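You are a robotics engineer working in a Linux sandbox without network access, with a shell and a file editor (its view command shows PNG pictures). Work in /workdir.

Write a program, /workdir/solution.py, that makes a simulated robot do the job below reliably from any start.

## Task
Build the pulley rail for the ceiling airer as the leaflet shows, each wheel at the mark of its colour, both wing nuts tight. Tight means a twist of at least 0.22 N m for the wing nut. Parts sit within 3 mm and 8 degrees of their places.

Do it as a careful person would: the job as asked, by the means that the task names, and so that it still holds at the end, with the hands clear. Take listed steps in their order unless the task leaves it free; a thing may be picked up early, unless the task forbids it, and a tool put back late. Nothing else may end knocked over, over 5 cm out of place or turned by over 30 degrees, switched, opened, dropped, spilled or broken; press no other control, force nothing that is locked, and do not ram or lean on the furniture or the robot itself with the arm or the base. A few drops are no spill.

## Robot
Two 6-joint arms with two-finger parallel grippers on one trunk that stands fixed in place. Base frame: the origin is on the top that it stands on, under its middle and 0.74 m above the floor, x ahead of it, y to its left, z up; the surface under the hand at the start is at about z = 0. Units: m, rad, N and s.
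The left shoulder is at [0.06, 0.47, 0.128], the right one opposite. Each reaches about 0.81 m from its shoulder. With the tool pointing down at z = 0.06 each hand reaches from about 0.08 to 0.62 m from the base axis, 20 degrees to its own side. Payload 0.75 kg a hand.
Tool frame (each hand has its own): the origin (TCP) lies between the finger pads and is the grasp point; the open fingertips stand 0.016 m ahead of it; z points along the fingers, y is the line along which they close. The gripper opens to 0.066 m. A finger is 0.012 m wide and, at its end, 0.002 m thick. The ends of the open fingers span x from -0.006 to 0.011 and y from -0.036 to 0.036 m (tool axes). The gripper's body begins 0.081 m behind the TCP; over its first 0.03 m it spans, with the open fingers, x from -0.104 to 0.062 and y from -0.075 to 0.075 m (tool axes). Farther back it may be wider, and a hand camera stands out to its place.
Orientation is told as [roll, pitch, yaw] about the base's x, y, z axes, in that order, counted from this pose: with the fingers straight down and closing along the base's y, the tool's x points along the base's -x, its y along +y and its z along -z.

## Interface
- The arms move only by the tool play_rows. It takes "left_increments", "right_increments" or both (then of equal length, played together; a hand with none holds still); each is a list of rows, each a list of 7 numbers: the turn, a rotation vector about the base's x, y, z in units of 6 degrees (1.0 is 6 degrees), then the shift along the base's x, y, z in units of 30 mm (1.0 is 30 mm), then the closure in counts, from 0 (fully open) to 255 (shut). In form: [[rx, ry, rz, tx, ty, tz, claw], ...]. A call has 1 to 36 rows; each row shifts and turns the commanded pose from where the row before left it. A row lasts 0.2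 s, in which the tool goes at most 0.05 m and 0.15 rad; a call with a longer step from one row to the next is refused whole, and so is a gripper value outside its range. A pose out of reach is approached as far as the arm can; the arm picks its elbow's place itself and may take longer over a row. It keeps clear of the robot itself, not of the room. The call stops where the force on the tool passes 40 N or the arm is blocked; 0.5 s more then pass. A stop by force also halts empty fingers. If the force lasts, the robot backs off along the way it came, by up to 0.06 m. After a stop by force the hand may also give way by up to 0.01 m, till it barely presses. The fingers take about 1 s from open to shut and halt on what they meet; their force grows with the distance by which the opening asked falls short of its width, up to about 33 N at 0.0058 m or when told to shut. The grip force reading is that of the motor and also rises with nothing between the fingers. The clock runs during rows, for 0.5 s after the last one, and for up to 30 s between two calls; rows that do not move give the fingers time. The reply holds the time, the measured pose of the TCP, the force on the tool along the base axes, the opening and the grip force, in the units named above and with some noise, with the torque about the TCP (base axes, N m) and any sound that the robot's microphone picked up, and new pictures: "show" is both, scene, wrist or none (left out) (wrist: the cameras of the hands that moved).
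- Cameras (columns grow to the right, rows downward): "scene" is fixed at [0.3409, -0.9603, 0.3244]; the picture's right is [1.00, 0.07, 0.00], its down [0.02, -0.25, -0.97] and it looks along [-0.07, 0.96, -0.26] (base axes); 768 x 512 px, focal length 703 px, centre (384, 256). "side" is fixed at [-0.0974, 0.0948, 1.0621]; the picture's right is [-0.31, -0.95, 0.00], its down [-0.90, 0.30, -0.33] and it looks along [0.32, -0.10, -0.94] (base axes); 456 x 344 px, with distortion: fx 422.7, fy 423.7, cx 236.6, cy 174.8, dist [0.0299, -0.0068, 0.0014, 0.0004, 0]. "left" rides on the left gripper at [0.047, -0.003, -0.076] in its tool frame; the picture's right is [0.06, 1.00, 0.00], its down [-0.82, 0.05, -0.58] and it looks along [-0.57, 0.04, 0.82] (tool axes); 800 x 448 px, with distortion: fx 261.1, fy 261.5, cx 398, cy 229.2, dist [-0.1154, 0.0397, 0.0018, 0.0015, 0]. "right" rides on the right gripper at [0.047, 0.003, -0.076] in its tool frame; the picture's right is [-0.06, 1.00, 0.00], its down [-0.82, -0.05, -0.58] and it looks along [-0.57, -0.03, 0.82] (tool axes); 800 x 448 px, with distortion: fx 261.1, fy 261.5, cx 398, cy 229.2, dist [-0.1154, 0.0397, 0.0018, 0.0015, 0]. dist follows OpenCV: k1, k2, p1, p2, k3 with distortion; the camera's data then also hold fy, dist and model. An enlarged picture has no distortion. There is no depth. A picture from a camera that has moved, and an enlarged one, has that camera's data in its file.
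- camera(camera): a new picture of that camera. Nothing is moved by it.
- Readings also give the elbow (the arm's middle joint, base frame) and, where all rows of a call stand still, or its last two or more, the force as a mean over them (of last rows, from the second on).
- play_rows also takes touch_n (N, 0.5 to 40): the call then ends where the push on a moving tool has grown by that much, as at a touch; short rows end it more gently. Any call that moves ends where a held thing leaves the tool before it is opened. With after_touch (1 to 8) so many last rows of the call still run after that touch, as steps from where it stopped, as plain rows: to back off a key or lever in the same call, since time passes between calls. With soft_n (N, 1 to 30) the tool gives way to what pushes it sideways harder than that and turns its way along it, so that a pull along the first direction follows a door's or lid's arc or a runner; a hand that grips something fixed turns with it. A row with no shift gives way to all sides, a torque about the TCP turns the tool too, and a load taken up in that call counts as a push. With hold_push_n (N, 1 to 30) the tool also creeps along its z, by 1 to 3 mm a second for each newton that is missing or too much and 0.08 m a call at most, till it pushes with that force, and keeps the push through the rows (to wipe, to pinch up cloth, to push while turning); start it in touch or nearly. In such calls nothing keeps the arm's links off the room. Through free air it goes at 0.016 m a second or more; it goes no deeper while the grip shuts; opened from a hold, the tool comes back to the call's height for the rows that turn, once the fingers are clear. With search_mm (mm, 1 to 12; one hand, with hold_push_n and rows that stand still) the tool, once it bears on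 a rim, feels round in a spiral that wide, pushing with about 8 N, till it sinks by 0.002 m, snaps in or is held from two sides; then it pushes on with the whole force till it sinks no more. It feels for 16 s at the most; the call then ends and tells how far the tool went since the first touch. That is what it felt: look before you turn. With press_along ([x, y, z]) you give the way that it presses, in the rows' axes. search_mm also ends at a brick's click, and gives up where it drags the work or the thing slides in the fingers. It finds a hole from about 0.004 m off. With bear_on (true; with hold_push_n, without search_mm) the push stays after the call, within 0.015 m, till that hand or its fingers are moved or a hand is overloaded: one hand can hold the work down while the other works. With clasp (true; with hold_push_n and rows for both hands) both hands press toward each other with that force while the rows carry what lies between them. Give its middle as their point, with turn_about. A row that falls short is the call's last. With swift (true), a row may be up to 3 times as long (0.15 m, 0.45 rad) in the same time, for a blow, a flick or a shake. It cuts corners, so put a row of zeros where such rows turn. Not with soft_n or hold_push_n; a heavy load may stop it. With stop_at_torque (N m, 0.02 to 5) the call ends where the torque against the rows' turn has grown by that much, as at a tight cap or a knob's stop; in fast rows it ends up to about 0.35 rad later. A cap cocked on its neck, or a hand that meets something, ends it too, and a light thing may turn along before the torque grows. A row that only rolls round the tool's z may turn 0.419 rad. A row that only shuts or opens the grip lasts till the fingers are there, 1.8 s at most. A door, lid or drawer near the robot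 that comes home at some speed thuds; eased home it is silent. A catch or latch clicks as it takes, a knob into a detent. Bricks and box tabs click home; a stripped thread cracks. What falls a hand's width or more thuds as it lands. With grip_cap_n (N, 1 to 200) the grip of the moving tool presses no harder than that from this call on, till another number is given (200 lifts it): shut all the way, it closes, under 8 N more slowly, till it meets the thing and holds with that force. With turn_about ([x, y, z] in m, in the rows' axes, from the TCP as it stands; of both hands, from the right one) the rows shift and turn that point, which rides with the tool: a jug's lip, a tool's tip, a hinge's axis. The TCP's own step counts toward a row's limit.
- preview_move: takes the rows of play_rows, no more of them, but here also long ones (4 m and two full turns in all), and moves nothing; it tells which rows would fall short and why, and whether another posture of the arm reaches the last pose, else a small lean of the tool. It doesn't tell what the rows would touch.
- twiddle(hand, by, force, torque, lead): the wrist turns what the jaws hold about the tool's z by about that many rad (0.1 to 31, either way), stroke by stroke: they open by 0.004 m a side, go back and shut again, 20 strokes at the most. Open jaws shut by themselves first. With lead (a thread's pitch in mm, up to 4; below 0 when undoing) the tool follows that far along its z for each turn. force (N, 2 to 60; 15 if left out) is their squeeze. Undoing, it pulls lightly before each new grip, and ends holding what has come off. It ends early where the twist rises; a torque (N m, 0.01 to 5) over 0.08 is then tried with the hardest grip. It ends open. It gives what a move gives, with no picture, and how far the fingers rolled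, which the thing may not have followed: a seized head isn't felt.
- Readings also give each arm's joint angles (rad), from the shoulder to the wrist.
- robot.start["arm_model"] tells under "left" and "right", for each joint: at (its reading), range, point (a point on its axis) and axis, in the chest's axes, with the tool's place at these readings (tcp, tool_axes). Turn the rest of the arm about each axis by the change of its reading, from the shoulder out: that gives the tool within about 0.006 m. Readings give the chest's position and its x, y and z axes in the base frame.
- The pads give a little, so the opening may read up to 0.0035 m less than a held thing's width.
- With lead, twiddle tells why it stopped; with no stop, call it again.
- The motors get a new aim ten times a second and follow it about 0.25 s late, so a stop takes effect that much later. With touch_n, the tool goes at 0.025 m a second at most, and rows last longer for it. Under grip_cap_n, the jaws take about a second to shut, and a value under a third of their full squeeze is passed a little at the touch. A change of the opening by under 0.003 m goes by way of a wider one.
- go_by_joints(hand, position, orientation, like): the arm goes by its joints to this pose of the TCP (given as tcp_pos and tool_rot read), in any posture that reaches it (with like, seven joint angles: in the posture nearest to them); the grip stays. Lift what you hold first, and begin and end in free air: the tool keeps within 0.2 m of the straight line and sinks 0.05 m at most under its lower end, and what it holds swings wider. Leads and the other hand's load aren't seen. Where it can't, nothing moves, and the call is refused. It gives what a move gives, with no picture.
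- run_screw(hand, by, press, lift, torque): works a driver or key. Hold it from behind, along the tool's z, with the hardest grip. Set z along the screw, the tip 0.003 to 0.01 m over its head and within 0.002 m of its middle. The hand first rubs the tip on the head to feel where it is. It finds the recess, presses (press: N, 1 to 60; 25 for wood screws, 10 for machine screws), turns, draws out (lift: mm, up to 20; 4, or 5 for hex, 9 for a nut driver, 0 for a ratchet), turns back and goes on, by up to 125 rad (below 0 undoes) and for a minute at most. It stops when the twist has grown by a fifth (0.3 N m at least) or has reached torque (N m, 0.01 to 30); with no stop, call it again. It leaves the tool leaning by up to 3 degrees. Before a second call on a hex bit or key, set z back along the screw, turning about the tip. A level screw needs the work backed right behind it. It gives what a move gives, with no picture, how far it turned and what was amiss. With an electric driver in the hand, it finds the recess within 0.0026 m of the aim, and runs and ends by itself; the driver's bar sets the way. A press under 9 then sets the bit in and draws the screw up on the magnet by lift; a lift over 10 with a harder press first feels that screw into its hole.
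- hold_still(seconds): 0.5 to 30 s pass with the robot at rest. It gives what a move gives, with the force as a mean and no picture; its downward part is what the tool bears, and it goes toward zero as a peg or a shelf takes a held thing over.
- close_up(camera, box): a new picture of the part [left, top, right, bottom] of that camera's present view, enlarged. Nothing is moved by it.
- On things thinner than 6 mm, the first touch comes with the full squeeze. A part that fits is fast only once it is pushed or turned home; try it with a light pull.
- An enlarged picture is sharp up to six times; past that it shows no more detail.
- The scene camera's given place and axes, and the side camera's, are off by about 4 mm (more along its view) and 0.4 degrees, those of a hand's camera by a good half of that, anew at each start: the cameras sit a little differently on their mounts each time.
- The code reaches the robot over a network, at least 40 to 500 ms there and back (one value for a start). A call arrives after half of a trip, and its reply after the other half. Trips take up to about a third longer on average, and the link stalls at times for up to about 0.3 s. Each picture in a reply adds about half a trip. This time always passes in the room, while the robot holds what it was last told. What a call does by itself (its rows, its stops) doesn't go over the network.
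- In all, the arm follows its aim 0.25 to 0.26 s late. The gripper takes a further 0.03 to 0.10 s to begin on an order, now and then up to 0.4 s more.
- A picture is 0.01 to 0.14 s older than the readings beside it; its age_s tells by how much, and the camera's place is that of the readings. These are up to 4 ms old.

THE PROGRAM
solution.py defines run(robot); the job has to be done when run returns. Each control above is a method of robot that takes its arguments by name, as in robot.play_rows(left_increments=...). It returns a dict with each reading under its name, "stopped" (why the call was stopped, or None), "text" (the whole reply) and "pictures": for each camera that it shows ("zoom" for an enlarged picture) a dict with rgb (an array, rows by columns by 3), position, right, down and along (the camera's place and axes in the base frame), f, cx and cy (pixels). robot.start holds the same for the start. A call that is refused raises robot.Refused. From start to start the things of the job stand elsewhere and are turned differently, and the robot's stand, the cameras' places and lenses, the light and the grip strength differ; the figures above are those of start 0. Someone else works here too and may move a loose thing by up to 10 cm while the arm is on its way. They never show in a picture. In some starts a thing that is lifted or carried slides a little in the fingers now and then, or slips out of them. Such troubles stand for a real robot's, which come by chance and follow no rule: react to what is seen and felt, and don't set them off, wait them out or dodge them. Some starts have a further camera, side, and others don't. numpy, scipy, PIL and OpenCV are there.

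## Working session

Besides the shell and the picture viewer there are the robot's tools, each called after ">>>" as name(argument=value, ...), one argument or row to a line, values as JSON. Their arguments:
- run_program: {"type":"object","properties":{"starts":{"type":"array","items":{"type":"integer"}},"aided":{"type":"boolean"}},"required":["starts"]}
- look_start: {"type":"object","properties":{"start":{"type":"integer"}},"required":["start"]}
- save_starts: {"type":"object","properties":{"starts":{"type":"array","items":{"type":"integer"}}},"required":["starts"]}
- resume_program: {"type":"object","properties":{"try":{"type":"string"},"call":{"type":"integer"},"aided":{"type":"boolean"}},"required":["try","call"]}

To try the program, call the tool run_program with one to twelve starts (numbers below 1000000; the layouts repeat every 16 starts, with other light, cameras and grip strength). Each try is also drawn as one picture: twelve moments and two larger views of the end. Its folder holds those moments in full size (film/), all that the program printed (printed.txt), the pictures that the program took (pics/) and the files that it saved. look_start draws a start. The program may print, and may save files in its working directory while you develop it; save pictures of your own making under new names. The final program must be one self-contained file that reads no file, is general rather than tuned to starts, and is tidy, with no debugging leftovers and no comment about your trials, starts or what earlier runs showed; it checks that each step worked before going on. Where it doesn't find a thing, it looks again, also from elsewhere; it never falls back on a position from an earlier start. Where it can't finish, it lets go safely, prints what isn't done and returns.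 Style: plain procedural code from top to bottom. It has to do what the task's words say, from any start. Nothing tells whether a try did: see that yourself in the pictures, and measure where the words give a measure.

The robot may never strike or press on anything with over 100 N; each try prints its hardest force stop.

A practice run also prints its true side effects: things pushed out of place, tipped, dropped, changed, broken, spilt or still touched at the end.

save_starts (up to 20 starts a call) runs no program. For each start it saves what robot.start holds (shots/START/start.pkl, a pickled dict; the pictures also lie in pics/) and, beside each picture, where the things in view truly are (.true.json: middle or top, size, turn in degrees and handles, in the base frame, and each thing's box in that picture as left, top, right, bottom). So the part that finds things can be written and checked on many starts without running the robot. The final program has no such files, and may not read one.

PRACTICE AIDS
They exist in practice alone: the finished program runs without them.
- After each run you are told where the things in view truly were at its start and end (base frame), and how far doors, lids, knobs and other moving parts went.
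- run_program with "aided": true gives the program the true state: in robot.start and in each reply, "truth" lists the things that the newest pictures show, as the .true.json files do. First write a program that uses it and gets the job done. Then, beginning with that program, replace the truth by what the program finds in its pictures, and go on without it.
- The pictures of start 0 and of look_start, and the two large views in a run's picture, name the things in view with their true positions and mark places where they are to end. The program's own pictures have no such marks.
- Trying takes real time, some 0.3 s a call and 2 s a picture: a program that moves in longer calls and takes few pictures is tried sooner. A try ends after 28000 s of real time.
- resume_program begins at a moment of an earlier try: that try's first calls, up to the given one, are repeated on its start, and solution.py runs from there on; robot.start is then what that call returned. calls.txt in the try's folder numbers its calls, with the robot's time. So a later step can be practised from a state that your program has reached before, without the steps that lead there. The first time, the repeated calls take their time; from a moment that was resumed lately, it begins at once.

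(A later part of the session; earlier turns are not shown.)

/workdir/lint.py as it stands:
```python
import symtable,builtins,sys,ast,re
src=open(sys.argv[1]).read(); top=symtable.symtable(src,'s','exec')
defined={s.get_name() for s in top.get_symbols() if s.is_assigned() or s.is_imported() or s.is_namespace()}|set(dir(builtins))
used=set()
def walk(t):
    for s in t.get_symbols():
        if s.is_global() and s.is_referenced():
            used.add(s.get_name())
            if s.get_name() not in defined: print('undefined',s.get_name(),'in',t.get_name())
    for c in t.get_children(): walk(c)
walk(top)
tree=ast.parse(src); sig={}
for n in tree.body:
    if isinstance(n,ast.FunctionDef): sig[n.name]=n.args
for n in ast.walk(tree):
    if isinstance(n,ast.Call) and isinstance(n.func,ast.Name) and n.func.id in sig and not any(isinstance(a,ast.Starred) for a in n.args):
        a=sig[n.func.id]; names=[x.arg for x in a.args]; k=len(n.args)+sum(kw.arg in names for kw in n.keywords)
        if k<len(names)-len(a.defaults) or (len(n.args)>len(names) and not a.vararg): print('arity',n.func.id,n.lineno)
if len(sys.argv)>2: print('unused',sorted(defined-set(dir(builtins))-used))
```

```bash
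cd /workdir && ls && wc -l src/*.py && cat build.sh && cat src/a_head.py src/b_geom.py src/c_arm.py
```

```text
__pycache__
ba.py
base.py
build.sh
dev.py
ed.py
exp.py
exp_survey.py
fit0.py
jl.py
k.py
lay.py
lg.py
lint.py
matplotlib_free.py
mont.py
pics
rec.py
runs
shots
solution.py
src
st.py
start0
t1.py
t10.py
t11.py
t12.py
t13.py
t14.py
t15.py
t16.py
t17.py
t18.py
t2.py
t20.py
t21.py
t22.py
t23.py
t24.py
t25.py
t26.py
t27.py
t3.py
t30.py
t31.py
t32.py
t33.py
t34.py
t35.py
t4.py
t5.py
t6.py
t7.py
t8.py
t9.py
tmp
tr.py
v.py
x1.py
x2.py
x3.py
x4.py
x5.py
x6.py
x7.py
   67 src/a_head.py
   77 src/b_geom.py
   78 src/c_arm.py
  152 src/d_fit.py
  113 src/e_shapes.py
  154 src/f_move.py
   92 src/g_calib.py
  114 src/h_see.py
  116 src/i_world.py
  219 src/j_plan.py
  208 src/k_look.py
  161 src/l_steps.py
   89 src/m_nuts.py
  118 src/z_run.py
 1758 total
#!/bin/bash
cd /workdir
cat src/[a-y]_*.py rec.py src/z_run.py $1 > solution.py
python3 -m py_compile solution.py
python3 lint.py solution.py
"""Builds the pulley rail of the ceiling airer."""
import re
from functools import partial
from itertools import permutations

import cv2
import numpy as np
from scipy.optimize import nnls
from scipy.spatial.transform import Rotation

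cv2.setNumThreads(1)

# The rail's own frame: x along it, the marks on the -y side, origin on the table amid the axles.
RAIL_TOP, STUD_TOP, AXLE_TOP, PIN_TOP = 0.005, 0.0406, 0.030, 0.0217
STUDS = [(-0.145, 0.0), (0.145, 0.0)]
AXLES = [(-0.096, 0.0), (-0.032, 0.0), (0.032, 0.0), (0.096, 0.0)]
PINS = [(-0.064, 0.022), (0.0, 0.022), (0.064, 0.022)]
PLATE_THICK, PLATE_HOLE = 0.004, 0.0047
PARTS = {
    'spacer': dict(radius=0.00997, height=0.018, bore=0.0044, chamfer=0.0008),
    'roller': dict(radius=0.00674, height=0.017, bore=0.00275, chamfer=0.0008),
    'bush': dict(radius=0.00696, height=0.0179, bore=0.00426),
    'wheel': dict(radius=0.022, height=0.014, bore=0.0073, chamfer=0.0008),
    'washer': dict(radius=0.012, height=0.004, bore=0.00435, chamfer=0.00055),
    'nut': dict(radius=0.0195, height=0.020, bore=0.00454),
    'plate': dict(radius=0.026, height=0.004, bore=0.0047),
}
HUB_RADIUS, HUB_HEIGHT = 0.0083, 0.0103
WING = np.array([(6.56, 10.3), (11.05, 19.0), (16.75, 20.0), (18.3, 18.45), (19.45, 13.2), (8.8, 0)]) / 1000
FAINT_EDGE = 0.12
UPPER_ARM, ARM_BEND, FOREARM, HAND = 0.30594, 0.1974, 0.300, 0.1998
TURN_UNIT, SHIFT_UNIT, FULL_GAP = np.radians(6), 0.03, 0.066
# For each joint: how far friction lets it trail, and how far before its goal it is stopped for the last approach.
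FRICTION = np.array([0.006, 0.012, 0.007, 0.003, 0.005, 0.005])
SHORT_OF = np.array([0.006, 0, 0, 0, 0, 0.012])
# A fingertip in the tool's frame, y counted from its pad: near corner, outer corner, a point up its back,
# far corner, a point up its far edge.
FINGER = np.array([[8.6, 0, 14.4], [8.6, 1.6, 14.4], [11.04, 7.43, 1.66], [-0.9, -0.25, 13.4], [-16.6, 4.16, -31.8]]) / 1000
PLATE_REST, PLATE_SEAT, WASHER_SEAT, NUT_SEAT = 0.012, 0.023, 0.027, 0.031
COLOURS = ('red', 'yellow', 'green', 'blue')
# How a thing shows from above, as mean and spread: width, length (mm, less what a slanting view adds),
# fill of its box, brightness, redness, yellowness.
LOOKS = {
    'red': ((48, 3), (47, 4), (0.79, 0.06), (-0.3, 0.3), (0.58, 0.25), (-0.09, 0.1)),
    'yellow': ((48, 3), (47, 4), (0.79, 0.06), (-0.05, 0.3), (-0.02, 0.08), (0.58, 0.28)),
    'green': ((48, 3), (47, 4), (0.79, 0.06), (-0.3, 0.3), (-0.62, 0.22), (0.27, 0.18)),
    'blue': ((48, 3), (47, 4), (0.79, 0.06), (-0.15, 0.3), (-0.35, 0.16), (-0.52, 0.2)),
    'bush': ((22, 3), (22, 5), (0.75, 0.07), (-0.5, 0.4), (0.11, 0.1), (0.5, 0.22)),
    'roller': ((13.5, 2.5), (11, 6), (0.77, 0.1), (0.15, 0.3), (-0.09, 0.04), (-0.11, 0.05)),
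    'spacer': ((21, 2), (22, 4), (0.8, 0.05), (-0.82, 0.2), (-0.09, 0.04), (-0.13, 0.04)),
    'nut': ((19, 4.5), (32, 7), (0.6, 0.07), (-0.35, 0.2), (-0.08, 0.04), (-0.1, 0.04)),
    'washer': ((24.5, 2.5), (20, 5), (0.72, 0.1), (-0.1, 0.25), (0.41, 0.1), (0.14, 0.08)),
}
MAP_CORNER, MAP_CELL, MAP_SIZE = np.array([-0.1, -0.8]), 0.005, (180, 300)
PAD = np.array([0.0035, 0, 0.009])
GRIP_HEIGHT = {'spacer': 0.012, 'roller': 0.0115, 'bush': 0.012, 'wheel': 0.0085, 'washer': 0.0058, 'nut': 0.0072,
               'plate': 0.0035}
GRIP_WIDTH = {'spacer': 0.020, 'roller': 0.0135, 'bush': 0.014, 'wheel': 0.044, 'washer': 0.024, 'nut': 0.0166,
              'plate': 0.052}
TILTS = (0, 0.17, 0.33, 0.46, 0.6, 0.75, -0.17, -0.33)
TRAVEL_HEIGHT, PEG_HEIGHT = 0.085, 0.014
# The twist asked for is counted beyond the wrist's friction, with a margin over the 0.22 N m that the task names.
ROLL_END, NUT_CLEAR, TIGHT_TWIST = 2.7, 0.052, 0.33


class Setback(Exception):
    """A step that did not work."""

# ---------------------------------------------------------------- poses and cameras

def pose(turn=(0, 0, 0), shift=(0, 0, 0)):
    T = np.eye(4)
    T[:3, :3] = Rotation.from_rotvec(np.asarray(turn, float)).as_matrix()
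    T[:3, 3] = shift
    return T


def inv(T):
    out = np.eye(4)
    out[:3, :3] = T[:3, :3].T
    out[:3, 3] = -T[:3, :3].T @ T[:3, 3]
    return out


def apply(T, points):
    return np.asarray(points, float) @ T[:3, :3].T + T[:3, 3]


def rotvec(T):
    return Rotation.from_matrix(T[:3, :3]).as_rotvec()


def step_between(A, B):
    """Turn and shift, in A's axes, that lead from pose A to pose B."""
    D = inv(A) @ B
    return np.r_[rotvec(D), D[:3, 3]]


def stepped(T, x):
    return T @ pose(x[:3], x[3:6])


def wrap(angle, period=2 * np.pi):
    return (angle + period / 2) % period - period / 2


def yaw_of(T):
    return np.arctan2(T[1, 0], T[0, 0])


def camera_pose(pic):
    u, _, v = np.linalg.svd(np.array([pic['right'], pic['down'], pic['along']], float).T)
    T = pose(shift=pic['position'])
    T[:3, :3] = u @ v
    return T


def distort(pic, x, y):
    k1, k2, p1, p2, k3 = pic['dist']
    r = x * x + y * y
    s = 1 + r * (k1 + r * (k2 + r * k3))
    return x * s + 2 * p1 * x * y + p2 * (r + 2 * x * x), y * s + p1 * (r + 2 * y * y) + 2 * p2 * x * y


def project(pic, points):
    """Pixel places of points given in the camera's axes."""
    z = np.maximum(points[..., 2], 1e-3)
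    x, y = np.clip(points[..., 0] / z, -4, 4), np.clip(points[..., 1] / z, -4, 4)
    if 'dist' in pic:
        x, y = distort(pic, x, y)
    return np.stack([pic['f'] * x + pic['cx'] - 0.5, pic.get('fy', pic['f']) * y + pic['cy'] - 0.5], -1)


def rays(pic, pixels):
    """Directions, in the camera's axes, that pixels look along."""
    pixels = np.asarray(pixels, float)
    xd = (pixels[..., 0] + 0.5 - pic['cx']) / pic['f']
    yd = (pixels[..., 1] + 0.5 - pic['cy']) / pic.get('fy', pic['f'])
    x, y = xd, yd
    if 'dist' in pic:
        for _ in range(25):
            u, v = distort(pic, x, y)
            x, y = x + 0.6 * (xd - u), y + 0.6 * (yd - v)
    return np.stack([x, y, np.ones_like(x)], -1)

# ---------------------------------------------------------------- the arms' geometry
# Joint angles are counted alike for both arms: waist, shoulder, elbow, forearm roll, wrist, tool roll.

def tool_pose(reading, hand):
    T = pose(shift=reading[hand + '_tcp_pos'])
    T[:3, :3] = Rotation.from_euler('xyz', reading[hand + '_tool_rot']).as_matrix() @ np.diag([-1.0, 1.0, -1.0])
    return T


def about(axis, angle):
    c, s = np.cos(angle), np.sin(angle)
    i, j = (axis + 1) % 3, (axis + 2) % 3
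    T = np.eye(4)
    T[i, i], T[i, j], T[j, i], T[j, j] = c, -s, s, c
    return T


def hand_pose(place, yaw, tilt=0.0):
    """The tool pointing down at a place; a tilt above 0 points it ahead, the way the camera looks."""
    T = about(2, yaw) @ about(1, np.pi - tilt)
    T[:3, 3] = place
    return T


def forward(arm, q):
    T = about(2, q[0]) @ about(1, q[1])
    elbow = arm['shoulder'] + T[:3, :3] @ (UPPER_ARM * np.array([np.sin(ARM_BEND), 0, np.cos(ARM_BEND)]))
    T = T @ about(1, q[2])
    wrist = elbow + FOREARM * T[:3, 2]
    T = T @ about(2, q[3]) @ about(1, q[4]) @ about(2, q[5])
    T[:3, 3] = wrist + HAND * T[:3, 2]
    return T


def joints(arm, T):
    """The joint angles, elbow up, that bring the tool to a pose or as near as they can."""
    w = T[:3, 3] - HAND * T[:3, 2] - arm['shoulder']
    waist, lean = np.arctan2(w[1], w[0]), np.arctan2(np.hypot(w[0], w[1]), w[2])
    d = min(np.linalg.norm(w), UPPER_ARM + FOREARM - 1e-6)
    upper = lean - np.arccos((UPPER_ARM ** 2 + d * d - FOREARM ** 2) / (2 * UPPER_ARM * d))
    fore = lean + np.arccos((FOREARM ** 2 + d * d - UPPER_ARM ** 2) / (2 * FOREARM * d))
    M = (about(2, waist) @ about(1, fore))[:3, :3].T @ T[:3, :3]
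    return np.array([waist, upper - ARM_BEND, fore - upper + ARM_BEND, np.arctan2(M[1, 2], M[0, 2]),
                     np.arccos(np.clip(M[2, 2], -1, 1)), np.arctan2(M[2, 1], -M[2, 0])])


# An arm's errors: six joint offsets, the shift of its base, the turn and the shift of its camera on the tool.

def true_tool(arm, read, errors=None):
    errors = arm['errors'] if errors is None else errors
    return pose(shift=errors[6:9]) @ forward(arm, joints(arm, read) + errors[:6])


def as_read(arm, T):
    """What the readings show when the tool truly stands at T."""
    return forward(arm, joints(arm, pose(shift=-arm['errors'][6:9]) @ T) - arm['errors'][:6])


def true_mount(arm, errors=None):
    errors = arm['errors'] if errors is None else errors
    return pose(errors[9:12], errors[12:15]) @ arm['mount']


def true_camera(arm, pic, errors=None):
    return true_tool(arm, camera_pose(pic) @ inv(arm['mount']), errors) @ true_mount(arm, errors)


def where(arm):
    return true_tool(arm, arm['read'])


def make_arm(start, hand):
    read = tool_pose(start, hand)
    return dict(hand=hand, side=1 if hand == 'left' else -1, read=read, aim=read, sag=np.zeros(6), claw=0.0,
                gap=start[hand + '_finger_gap'], errors=np.zeros(15), holds=None, unsure=False,
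                shoulder=np.add(start['chest position'], start['arm_model'][hand]['point'][1]),
                lens=start['pictures'][hand], mount=inv(read) @ camera_pose(start['pictures'][hand]))
```

```bash
cd /workdir && cat src/d_fit.py src/e_shapes.py
```

```text
# ---------------------------------------------------------------- fitting outlines to pictures
# An outline is an array of edge samples: point (3), direction of the edge (3), weight.

def line(a, b, n, weight=1.0):
    a, b = np.array(a, float), np.array(b, float)
    along = (np.arange(n)[:, None] + 0.5) / n
    return np.c_[a + (b - a) * along, np.tile((b - a) / np.linalg.norm(b - a), (n, 1)), np.full(n, weight)]


def arc(centre, radius, n, middle=0.0, half=np.pi, weight=1.0):
    a = middle + half * (2 * (np.arange(n) + 0.5) / n - 1)
    c, s, zero = np.cos(a), np.sin(a), np.zeros(n)
    return np.c_[np.add(centre, radius * np.c_[c, s, zero]), -s, c, zero, zero + weight]


def flanks(x, y, radius, z0, z1, eye, n, weight=1.0):
    """The two straight silhouette lines of an upright cylinder."""
    toward = np.arctan2(eye[1] - y, eye[0] - x)
    half = np.arccos(radius / max(np.hypot(eye[0] - x, eye[1] - y), radius))
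    feet = [(x + radius * np.cos(a), y + radius * np.sin(a)) for a in (toward - half, toward + half)]
    return np.vstack([line((*foot, z0), (*foot, z1), n, weight) for foot in feet])


def unhidden(samples, eye, cylinders):
    """The samples that no upright cylinder (x, y, radius, z0, z1) hides from the eye."""
    keep = np.ones(len(samples), bool)
    d = eye - samples[:, :3]
    flat = np.maximum((d[:, :2] ** 2).sum(1), 1e-12)
    for x, y, radius, z0, z1 in cylinders:
        t0, t1 = (np.clip((z - samples[:, 2]) / np.maximum(d[:, 2], 1e-6), 0, 1) for z in (z0, z1))
        q = samples[:, :2] - (x, y)
        t = np.clip(-(q * d[:, :2]).sum(1) / flat, t0, t1)
        keep &= (t1 <= t0 + 1e-4) | (np.linalg.norm(q + t[:, None] * d[:, :2], axis=1) > radius)
    return samples[keep]


def softened(pic):
    """Brightness and two colour differences, on a scale where grain is about even."""
    if 'soft' not in pic:
        root = np.sqrt(pic['rgb'].astype(np.float32) + 4)
        mix = np.array([[1 / 3, 1 / 3, 1 / 3], [0.9, 0, -0.9], [-0.5, 1, -0.5]], np.float32)
        pic['soft'] = cv2.GaussianBlur(cv2.transform(root, mix), (0, 0), 0.7 if 'dist' in pic else 1.0)
    return pic['soft']


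def in_picture(pic, T, samples, blind):
    """The samples that are in sight, with their pixel places and edge normals."""
    points = apply(T, samples[:, :3])
    uv = project(pic, points)
    rows, cols = pic['rgb'].shape[:2]
    ok = (points[:, 2] > 0.02) & (uv.min(1) > 3) & (uv[:, 0] < cols - 4) & (uv[:, 1] < rows - 4)
    if blind is not None:
        ok[ok] = ~blind[uv[ok, 1].round().astype(int), uv[ok, 0].round().astype(int)]
    samples, uv = samples[ok], uv[ok]
    t = project(pic, apply(T, samples[:, :3] + 1e-5 * samples[:, 3:6])) - uv
    t /= np.linalg.norm(t, axis=1)[:, None] + 1e-12
    return samples, uv, np.c_[-t[:, 1], t[:, 0]]


def nearest_edges(pic, uv, normals, reach):
    """For each sample, how far along its normal the likeliest edge lies, and that edge's strength."""
    s = np.arange(-np.ceil(reach) - 1, np.ceil(reach) + 1.01, 0.5)
    profile = 0
    for aside in (-1.5, 0, 1.5):
        q = (uv + aside * normals[:, ::-1] * (1, -1))[:, None] + s[None, :, None] * normals[:, None]
        q = q.astype(np.float32)
        profile = profile + cv2.remap(softened(pic), q[..., 0], q[..., 1], cv2.INTER_LINEAR,
                                      borderMode=cv2.BORDER_REPLICATE) / 3
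    slope = np.linalg.norm(profile[:, 2:] - profile[:, :-2], axis=2)
    left, mid, right = slope[:, :-2], slope[:, 1:-1], slope[:, 2:]
    s = s[2:-2]
    merit = ((mid >= left) & (mid > right)) * mid ** 0.7 * np.exp(-0.5 * (s / (0.8 * reach)) ** 2)
    i, k = np.arange(len(uv)), merit.argmax(1)
    a, b, c = left[i, k], mid[i, k], right[i, k]
    offset = s[k] + np.clip(0.25 * (a - c) / np.minimum(a - 2 * b + c, -1e-9), -0.5, 0.5)
    return offset, np.where(merit[i, k] > 0, b, 0.0)


def refine(pic, outline, T, prior, sigma, reaches, blind=None):
    """Pulls a pose (thing in camera) onto the picture's edges.

    Returns the pose, the share of the outline that lies on edges, and the fit's information matrix."""
    information, share = np.zeros((6, 6)), 0.0
    spring = np.diag(1 / np.asarray(sigma, float) ** 2)
    for reach in reaches:
        samples, uv, normals = in_picture(pic, T, outline(inv(T)[:3, 3]), blind)
        if len(samples) < 12:
            return T, 0.0, np.zeros((6, 6))
        offset, strength = nearest_edges(pic, uv, normals, reach)
        J = np.stack([((project(pic, apply(stepped(T, d), samples[:, :3])) - uv) * normals).sum(1) * 1e6
                      for d in np.eye(6) * 1e-6], 1)
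        trust = samples[:, 6] * strength ** 2 / (strength ** 2 + FAINT_EDGE ** 2)
        scale = max(reach / 3, 0.6)
        x = np.zeros(6)
        for _ in range(4):
            w = trust / (1 + ((offset - J @ x) / scale) ** 2) / (2 * scale) ** 2
            information = J.T @ (w[:, None] * J)
            x = np.linalg.solve(information + spring, J.T @ (w * offset) - spring @ step_between(prior, T))
        T = stepped(T, x)
        share = (trust * np.exp(-0.5 * ((offset - J @ x) / 0.9) ** 2)).sum() / samples[:, 6].sum()
    return T, share, information


def edge_maps(pic, shrink):
    """Edge strength in eight directions, on a coarser grid."""
    if ('maps', shrink) not in pic:
        small = cv2.resize(softened(pic), None, fx=1 / shrink, fy=1 / shrink, interpolation=cv2.INTER_AREA)
        gx, gy = (cv2.Sobel(small, cv2.CV_32F, a, b) / 8 for a, b in ((1, 0), (0, 1)))
        xx, xy, yy = (gx * gx).sum(2), (gx * gy).sum(2), (gy * gy).sum(2)
        strength = np.sqrt(xx + yy)
        strength /= strength + 0.25
        angle = np.arctan2(2 * xy, xx - yy)
        maps = [strength * np.maximum(np.cos(angle - k * np.pi / 4), 0) ** 2 for k in range(8)]
        pic['maps', shrink] = [cv2.GaussianBlur(m.astype(np.float32), (0, 0), 0.7) for m in maps]
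    return pic['maps', shrink]


def best_shifts(pic, outline, guesses, span, blind=None, keep=3):
    """Slides each guessed pose up to span (m) across the view and returns the best matches."""
    found = []
    for T in guesses:
        samples, uv, normals = in_picture(pic, T, outline(inv(T)[:3, 3]), blind)
        if len(samples) < 12:
            continue
        middle = apply(T, samples[:, :3]).mean(0)
        shrink = 1 if pic['f'] / middle[2] < 3000 else 2 if pic['f'] / middle[2] < 9000 else 3
        n = int(span * pic['f'] / middle[2] / shrink) + 2
        maps = [cv2.copyMakeBorder(m, n, n + 1, n, n + 1, cv2.BORDER_CONSTANT) for m in edge_maps(pic, shrink)]
        bins = np.round(np.arctan2(normals[:, 1], normals[:, 0]) / (np.pi / 8)).astype(int) % 8
        cells = np.round((uv + 0.5) / shrink - 0.5).astype(int)
        score = np.zeros((2 * n + 1, 2 * n + 1), np.float32)
        for (u, v), k, w in zip(cells, bins, samples[:, 6].astype(np.float32)):
            score += w * maps[k][v:v + 2 * n + 1, u:u + 2 * n + 1]
        v, u = np.unravel_index(score.argmax(), score.shape)
        moved = rays(pic, project(pic, middle) + shrink * np.array([u - n, v - n])) * middle[2]
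        found.append((score.max() / samples[:, 6].sum(), pose(shift=moved - middle) @ T))
    return [T for _, T in sorted(found, key=lambda item: -item[0])[:keep]]


def locate(pic, outline, guess, sigma, span, depth, blind=None, turns=((0, 0, 0),), reaches=(5, 4, 3, 2, 2)):
    """Finds a thing within span (m) across and depth (m) along the line of sight from a guess."""
    sight = guess[:3, 3] / np.linalg.norm(guess[:3, 3])
    count = int(np.ceil(depth / (0.025 * np.linalg.norm(guess[:3, 3]))))
    guesses = [pose(shift=sight * d) @ guess @ pose(turn)
               for d in np.linspace(-depth, depth, 2 * count + 1) for turn in turns]
    best = (guess, 0.0, np.zeros((6, 6)))
    for T in best_shifts(pic, outline, guesses, span, blind):
        fit = refine(pic, outline, T, guess, sigma, reaches, blind)
        if fit[1] > best[1]:
            best = fit
    return best

# ---------------------------------------------------------------- what the parts look like
# Each outline is given in the part's own frame: origin under its middle, z up.

def round_outline(kind, eye):
    """Edges of a spacer, roller, washer, bush or wheel as seen from the eye."""
    part = PARTS[kind]
    R, H, bore = part['radius'], part['height'], part['bore']
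    near = np.arctan2(eye[1], eye[0])
    far = near + np.pi
    if kind == 'bush':
        return np.vstack([
            arc((0, 0, H - 0.001), R, 20, far, 1.0), arc((0, 0, 0.0004), 0.01093, 28, near, 1.5),
            flanks(0, 0, R, 0.008, H - 0.001, eye, 5, 0.6), arc((0, 0, H - 0.001), R, 12, near, 1.2, 0.6),
            arc((0, 0, H), R - 0.001, 24, weight=0.3), arc((0, 0, H), bore, 32, weight=0.6),
            arc((0, 0, 0.002), R, 12, near, 1.2, 0.6)])
    edges = [arc((0, 0, H - 0.0004), R, 26, far, 1.45), arc((0, 0, 0.0004), R, 24, near, 1.25),
             arc((0, 0, H - 0.0002), R - 0.0002, 16, near, 1.2, 0.3),
             arc((0, 0, H - part['chamfer']), bore, 24, weight=0.5),
             arc((0, 0, H), bore + part['chamfer'], 24, weight=0.4)]
    if kind == 'wheel':
        edges += [arc((0, 0, H), 0.019, 16, near, 1.45, 0.5), arc((0, 0, H), 0.013, 16, far, 1.45, 0.5)]
    elif kind != 'washer':
        edges += [flanks(0, 0, R, 0.001, H - 0.001, eye, 8)]
    return np.vstack(edges)


def nut_outline(eye):
    """The rims of a wing nut's hub and the silhouettes of its wings, which stand along x."""
    def flat(points):
        return (100 * (points[:, :2] - eye[:2]) / (eye[2] - points[:, 2:3])).astype(np.float32)
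    top, wings = (0, 0, HUB_HEIGHT), []
    hub = np.vstack([arc(top, HUB_RADIUS - 0.00033, 48), arc(top, PARTS['nut']['bore'], 32),
                     arc((0, 0, 0.0004), HUB_RADIUS, 16, np.arctan2(eye[1], eye[0]), 1.25, 0.5)])
    for s in (1, -1):
        corners = np.array([(s * x, y, z) for x, z in WING for y in (-0.0015, 0.0015)])
        rim = corners[cv2.convexHull(flat(corners), returnPoints=False)[:, 0]]
        hub = hub[[cv2.pointPolygonTest(flat(rim), point.tolist(), True) < -0.3 for point in flat(hub)]]
        wings += [line(a, b, 1 + int(np.linalg.norm(b - a) / 0.0018), 0.8) for a, b in zip(rim, np.roll(rim, -1, 0))]
    wings = np.vstack(wings)
    wings = wings[(np.abs(wings[:, 0]) > HUB_RADIUS + 0.0005) | (wings[:, 2] > HUB_HEIGHT + 0.001)]
    return np.vstack([hub, unhidden(wings, eye, [(0, 0, HUB_RADIUS - 0.0003, 0, HUB_HEIGHT - 0.0003)])])


def slab_outline(length, sides, z, eye, counts):
    """The four upper edges of a flat bar; an edge whose side face shows is a less sure one."""
    edges = []
    for s, y in zip((-1, 1), sides):
        edges.append(line((0.002 - length / 2, y, z), (length / 2 - 0.002, y, z), counts[0],
                          0.4 if s * eye[1] > s * y else 1.0))
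        edges.append(line((s * length / 2, sides[0] + 0.002, z), (s * length / 2, sides[1] - 0.002, z), counts[1],
                          0.4 if s * eye[0] > length / 2 else 1.0))
    return edges


def rail_outline(eye, fitted=()):
    """Edges of the rail with the parts (kind, x, y, z) that sit on it."""
    edges = slab_outline(0.3596, (-0.02775, 0.0315), RAIL_TOP, eye, (90, 16))
    edges += [arc((s * 0.169, 0, RAIL_TOP), 0.0037, 14) for s in (1, -1)]
    for x, _ in AXLES:
        edges += [line((x - 0.009, y, RAIL_TOP), (x + 0.009, y, RAIL_TOP), 8) for y in (-0.02495, -0.0152)]
        edges += [line((x + s, -0.023, RAIL_TOP), (x + s, -0.017, RAIL_TOP), 5) for s in (-0.011, 0.011)]
    solids = []
    for places, radius, top in ((STUDS, 0.00393, 0.0375), (AXLES, 0.00395, 0.0287), (PINS, 0.00246, 0.0196)):
        for x, y in places:
            near = np.arctan2(eye[1] - y, eye[0] - x)
            edges += [flanks(x, y, radius, RAIL_TOP + 0.001, top - 0.001, eye, 8, 0.8),
                      arc((x, y, top), radius, 8, near + np.pi, 1.2, 0.7),
                      arc((x, y, RAIL_TOP), radius, 8, near, 1.2, 0.8)]
            solids.append((x, y, radius - 0.0002, RAIL_TOP + 0.0002, top - 0.0002))
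    for kind, x, y, z in fitted:
        part = PARTS[kind]
        edges.append(round_outline(kind, eye - (x, y, z))[::2] + (x, y, z, 0, 0, 0, 0))
        solids.append((x, y, part['radius'] - 0.0012, z + 0.001, z + part['height'] - 0.0012))
        if kind == 'bush':
            solids.append((x, y, 0.0105, z, z + 0.002))
    return unhidden(np.vstack(edges), eye, solids)


def stud_outline(eye):
    """The end of a stud that stands out over a washer; origin on the table under it."""
    return np.vstack([arc((0, 0, STUD_TOP), 0.00305, 32), flanks(0, 0, 0.00393, NUT_SEAT + 0.0005, 0.0375, eye, 10)])


def plate_outline(eye, seated=False):
    edges = slab_outline(0.32, (-0.026, 0.026), PLATE_THICK, eye, (80, 16))
    edges += [arc((x, 0, PLATE_THICK), PLATE_HOLE, 16) for x, _ in (AXLES if seated else AXLES + STUDS)]
    return unhidden(np.vstack(edges), eye, [(x, y, 0.0036, PLATE_THICK, 0.007) for x, y in AXLES if seated])


def finger_outline(gap):
    """The edges of both fingertips, in the tool's frame."""
    edges = []
    for s in (1, -1):
        near, outer, knuckle, far, root = (FINGER + (0, gap / 2, 0)) * (1, s, 1)
        edges += [line(near, far, 8), line(outer, knuckle, 24), line(far, root, 24), line(near, outer, 2)]
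    return np.vstack(edges)


def behind_fingers(arm, pic, margin=3):
    """The pixels that the gripper hides."""
    blind = np.zeros(pic['rgb'].shape[:2], np.uint8)
    near, outer, knuckle, far, root = FINGER
    knuckle, root = outer + 2.9 * (knuckle - outer), far + 1.7 * (root - far)
    rim = np.array([root + (0, 0.13, 0), root, far, near, outer, knuckle, knuckle + (0, 0.15, 0)])
    for s in (1, -1):
        corners = (rim + (0, pic['gap'] / 2, 0)) * (1, s, 1)
        points = np.vstack([np.linspace(a, b, 12) for a, b in zip(corners, corners[1:])])
        cv2.fillPoly(blind, [project(pic, apply(inv(true_mount(arm)), points)).round().astype(np.int32)], 1)
    if pic.get('load') is not None:
        points = apply(inv(true_mount(arm)), pic['load'])
        cv2.fillConvexPoly(blind, cv2.convexHull(project(pic, points[points[:, 2] > 0.015]).astype(np.int32)), 1)
    return cv2.dilate(blind, np.ones((2 * margin + 1,) * 2, np.uint8)) > 0
```

```bash
cd /workdir && cat src/f_move.py src/g_calib.py
```

```text
# ---------------------------------------------------------------- moving
# 'aim' is the commanded pose, 'sag' how far the joints' commands lie from their readings, friction aside.

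def take_readings(job, reply):
    for hand, arm in job['arms'].items():
        arm['read'], arm['gap'] = tool_pose(reply, hand), reply[hand + '_finger_gap']


def aim_after_stop(arm, before, after, why):
    if 'measured' in why:
        return arm['read']
    shift, turn = (after - before)[:3, 3], rotvec(after @ inv(before))
    aim = after.copy()
    if turn @ turn > 1e-6:
        aim[:3, :3] = (pose(turn * (turn @ rotvec(arm['read'] @ inv(after))) / (turn @ turn)) @ after)[:3, :3]
    if shift @ shift > 1e-10:
        aim[:3, 3] += shift * (shift @ (arm['read'] - after)[:3, 3]) / (shift @ shift)
    return aim


def rows_of(chain, claw):
    return [np.r_[rotvec(b @ inv(a)) / TURN_UNIT, (b - a)[:3, 3] / SHIFT_UNIT, claw].tolist()
            for a, b in zip(chain, chain[1:])]


def play(job, arm, aims, **options):
    """Commands one pose a row, and returns the last reply."""
    for first in range(0, len(aims), 36):
        chain = [arm['aim']] + aims[first:first + 36]
        rows = rows_of(chain, arm['claw'])
        reply = job['robot'].play_rows(**{arm['hand'] + '_increments': rows}, **options)
        take_readings(job, reply)
        arm['aim'] = chain[-1]
        if reply['stopped']:
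            row = re.search(r'row (\d+)', reply['stopped'])
            k = min(int(row.group(1)), len(rows)) if row else len(rows)
            arm['aim'] = aim_after_stop(arm, chain[k - 1], chain[k], reply['stopped'])
            arm['unsure'] = True
            break
    if arm['holds'] and not grips(arm, arm['holds']['kind']):
        raise Setback('the %s slipped out of the fingers' % release(arm)['kind'])
    return reply


def grips(arm, kind):
    return abs(arm['gap'] - GRIP_WIDTH[family(kind)] + 0.001) < 0.0035


def release(arm):
    """Notes that the hand is empty again, and returns what it held."""
    held, arm['holds'] = arm['holds'], None
    if held['kind'] == 'plate':
        arm['sag'] = held['sag']
    return held


def between(arm, A, B, step=0.04, least=1):
    """Poses on a straight line from A to B, turning the way that the joints allow."""
    qa, qb = joints(arm, A), joints(arm, B)
    n = max(least, int(np.ceil(np.linalg.norm((B - A)[:3, 3]) / step)))
    while True:
        poses = [forward(arm, qa + (qb - qa) * k / n) for k in range(1, n)] + [B]
        for k, T in enumerate(poses[:-1], 1):
            T[:3, 3] = (A + (B - A) * k / n)[:3, 3]
        if all(np.linalg.norm(rotvec(b @ inv(a))) < 0.14 for a, b in zip([A] + poses, poses)):
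            return poses
        n += 1 + n // 8


def aim_for(arm, T, offset=0.0):
    return forward(arm, joints(arm, as_read(arm, T)) + arm['sag'] + offset)


def route(arm, aims, step=0.04):
    return [T for a, b in zip([arm['aim']] + aims, aims) for T in between(arm, a, b, step)]


def move(job, arm, poses, rest=0, **options):
    aims = route(arm, [aim_for(arm, T) for T in poses])
    return play(job, arm, aims + aims[-1:] * rest, **options)


def raised(T, height):
    return pose(shift=(0, 0, height)) @ T


def arrive(job, arm, poses):
    """Follows poses so that at the last one every joint comes from the side that it keeps while the tool goes down."""
    sides = np.where(joints(arm, raised(poses[-1], -0.02)) > joints(arm, poses[-1]), 1, -1)
    sides[:2] = -sides[3], 1
    wound, end = (aim_for(arm, poses[-1], sides * (k * FRICTION - SHORT_OF)) for k in (-2.5, 1))
    aims = route(arm, [aim_for(arm, T) for T in poses[:-1]] + [wound])
    if play(job, arm, aims + [wound] * 2 + between(arm, wound, end, least=5) + [end])['stopped']:
        raise Setback('the %s arm was stopped on its way' % arm['hand'])
    arm['sides'], arm['sag'] = sides, joints(arm, end) - joints(arm, arm['read']) - sides * FRICTION


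def off_goal(T, goal, hold, lever):
    """How far a tool at T leaves a part from its goal; height and lean count little, yaw as at the end of a lever."""
    return np.r_[(goal - T @ hold)[:3, 3] * (1, 1, 0.2), rotvec(goal @ inv(T @ hold)) * (0.03, 0.03, lever)]


def lower(job, arm, hold, goal, lever=0.01, step=0.004, **options):
    """Brings a part's place in the tool down to a goal, no joint turning back; tells whether it met something."""
    start, change = joints(arm, arm['read']), np.zeros(6)
    for _ in range(3):
        misses = np.stack([off_goal(true_tool(arm, forward(arm, start + arm['sides'] * (change + d))), goal, hold, lever)
                           for d in np.vstack([np.zeros(6), np.eye(6) * 1e-5])], 1)
        J = (misses[:, :1] - misses[:, 1:]) * 1e5
        change = nnls(J, misses[:, 0] + J @ change)[0]
    end = forward(arm, joints(arm, arm['aim']) + arm['sides'] * change)
    aims = between(arm, arm['aim'], end, step, 3)
    return bool(play(job, arm, aims + [end], **options)['stopped'])


def settle(job, arm, hold, goal, tolerance, lever=0.01):
    """Comes down in short steps until a part's place in the tool is right over a goal, and near it."""
    for attempt in range(4):
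        if attempt:
            arrive(job, arm, [raised(goal, 0.014) @ inv(hold)])
        for height in (0.007, 0.0035, 0.002, 0.001):
            if lower(job, arm, hold, raised(goal, height), lever, touch_n=8):
                job['trace'].append('touched')  #D
                rise(job, arm, 0.02)
                break
            miss = off_goal(where(arm), goal, hold, lever)
            size, lean = np.linalg.norm(miss[[0, 1, 5]]), np.linalg.norm(miss[3:5]) / 0.03
            job['trace'].append('%.1f/%.0f/%.1f' % (size * 1e3, -miss[2] * 5e3, np.degrees(lean)))  #D
            if lean > 0.025 or miss[2] > 0.0002:
                break
            if height < 0.005 and size < tolerance * (1 + 0.3 * attempt):
                return True
        job['trace'].append('|')  #D
    return False


def rise(job, arm, height):
    play(job, arm, between(arm, arm['aim'], raised(arm['aim'], height), 0.01))
    if arm['unsure']:
        rebase(job, arm, arm['aim'])


def set_gap(job, arm, gap, **options):
    arm['claw'] = float(np.clip(255 * (1 - gap / FULL_GAP), 0, 255))
    return play(job, arm, [arm['aim']], **options)


def rebase(job, arm, T):
    """Goes to a pose by the joints, so that the commanded pose is known exactly."""
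    angles = Rotation.from_matrix(T[:3, :3] @ np.diag([-1.0, 1.0, -1.0])).as_euler('xyz')
    take_readings(job, job['robot'].go_by_joints(hand=arm['hand'], position=T[:3, 3].tolist(),
                                                 orientation=angles.tolist()))
    arm['aim'], arm['unsure'] = T, False

# ---------------------------------------------------------------- learning the arms' errors
# One filter holds both arms' errors and the places (x, y, yaw) of the rail and of the plate on its rest.

SLOTS = {'left': slice(0, 15), 'right': slice(15, 30), 'rail': slice(30, 33), 'plate': slice(33, 36)}


def start_filter(job):
    spread = [0.04] * 6 + [0.003] * 3 + [0.003] * 3 + [0.0022] * 3
    job['state'], job['covariance'] = np.zeros(36), np.diag(np.square(spread * 2 + [0.1] * 6))
    for hand, arm in job['arms'].items():
        arm['errors'] = job['state'][SLOTS[hand]]


def plate_is_on(job):
    return any(seat[0] == 'plate' for seat in job['fitted'])


def bar_level(job, name):
    return 0.0 if name == 'rail' else PLATE_SEAT if plate_is_on(job) else PLATE_REST


def bar_pose(job, name, state=None):
    x, y, yaw = (job['state'] if state is None else state)[SLOTS[name]]
    return pose((0, 0, yaw), (x, y, bar_level(job, name)))


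def loosen(job, name, shift, turn):
    """Allows for a bar having been pushed."""
    job['covariance'][SLOTS[name], SLOTS[name]] += np.diag(np.square([shift, shift, turn]))


def tie(job, name, other):
    """Has one bar lie right over or under the other, within the play of the plate's holes."""
    state, P, a, b = job['state'], job['covariance'], SLOTS[name], SLOTS[other]
    state[a] = state[b] + (0, 0, np.pi * round((state[a][2] - state[b][2]) / np.pi))
    P[a] = P[b]
    P[:, a] = P[:, b]
    loosen(job, name, 0.0005, 0.003)


def with_slack(information, spread, T=np.eye(4)):
    """Weakens a fit by an unknown small turn and shift, taken about the pose T in the thing's frame."""
    G = np.zeros((6, 6))
    G[:3, :3] = G[3:, 3:] = T[:3, :3]
    G[3:, :3] = np.cross(T[:3, 3], T[:3, :3].T).T
    G = G * spread
    return information - information @ G @ np.linalg.solve(np.eye(6) + G.T @ information @ G, G.T @ information)


def learn(job, predict, seen, information):
    """Corrects the filter by a pose that was seen, unless that pose is far from what the filter allows."""
    state, P = job['state'].copy(), job['covariance']
    values, vectors = np.linalg.eigh(information)
    root = (vectors * np.sqrt(np.maximum(values, 0))).T
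    for _ in range(2):
        miss = root @ step_between(seen, predict(state))
        J = np.stack([root @ step_between(seen, predict(state + d)) - miss for d in np.eye(36) * 1e-6], 1) * 1e6
        S = J @ P @ J.T + np.eye(6)
        gain, surprise = np.linalg.solve(S, J @ P).T, J @ (state - job['state']) - miss
        state = job['state'] + gain @ surprise
    misfit = surprise @ np.linalg.solve(S, surprise)
    if misfit < 60:
        job['state'][:], job['covariance'] = state, P - gain @ S @ gain.T
    return misfit


def in_camera(arm, pic, place, state):
    return inv(true_camera(arm, pic, state[SLOTS[arm['hand']]])) @ place(state)


def expected(job, arm, pic, place):
    """Where in the camera a thing at place(state) should lie, and how unsure that is."""
    guess = in_camera(arm, pic, place, job['state'])
    J = np.stack([step_between(guess, in_camera(arm, pic, place, job['state'] + d)) for d in np.eye(36) * 1e-6], 1)
    return guess, np.sqrt(np.maximum(np.diag(J @ job['covariance'] @ J.T), 0)) * 1e6


def learn_from(job, arm, pic, seen, information, place):
    """The same for a thing on the table, whose pose is place(state)."""
    information = with_slack(information / (8 if 'dist' in pic else 3), [0.002] * 3 + [0.0004] * 3,
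                             inv(seen) @ inv(true_mount(arm)))
    return learn(job, partial(in_camera, arm, pic, place), seen, information)


def learn_fingers(job, arm, pic):
    seen, share, information = locate(pic, lambda eye: finger_outline(pic['gap']), inv(true_mount(arm)),
                                      [0.006] * 3 + [0.005] * 3, 0.008, 0.006)
    if share > 0.6:
        learn(job, lambda state: inv(true_mount(arm, state[SLOTS[arm['hand']]])), seen,
              with_slack(information / 3, [0.001] * 3 + [0.0002] * 3))
    return share > 0.6
```

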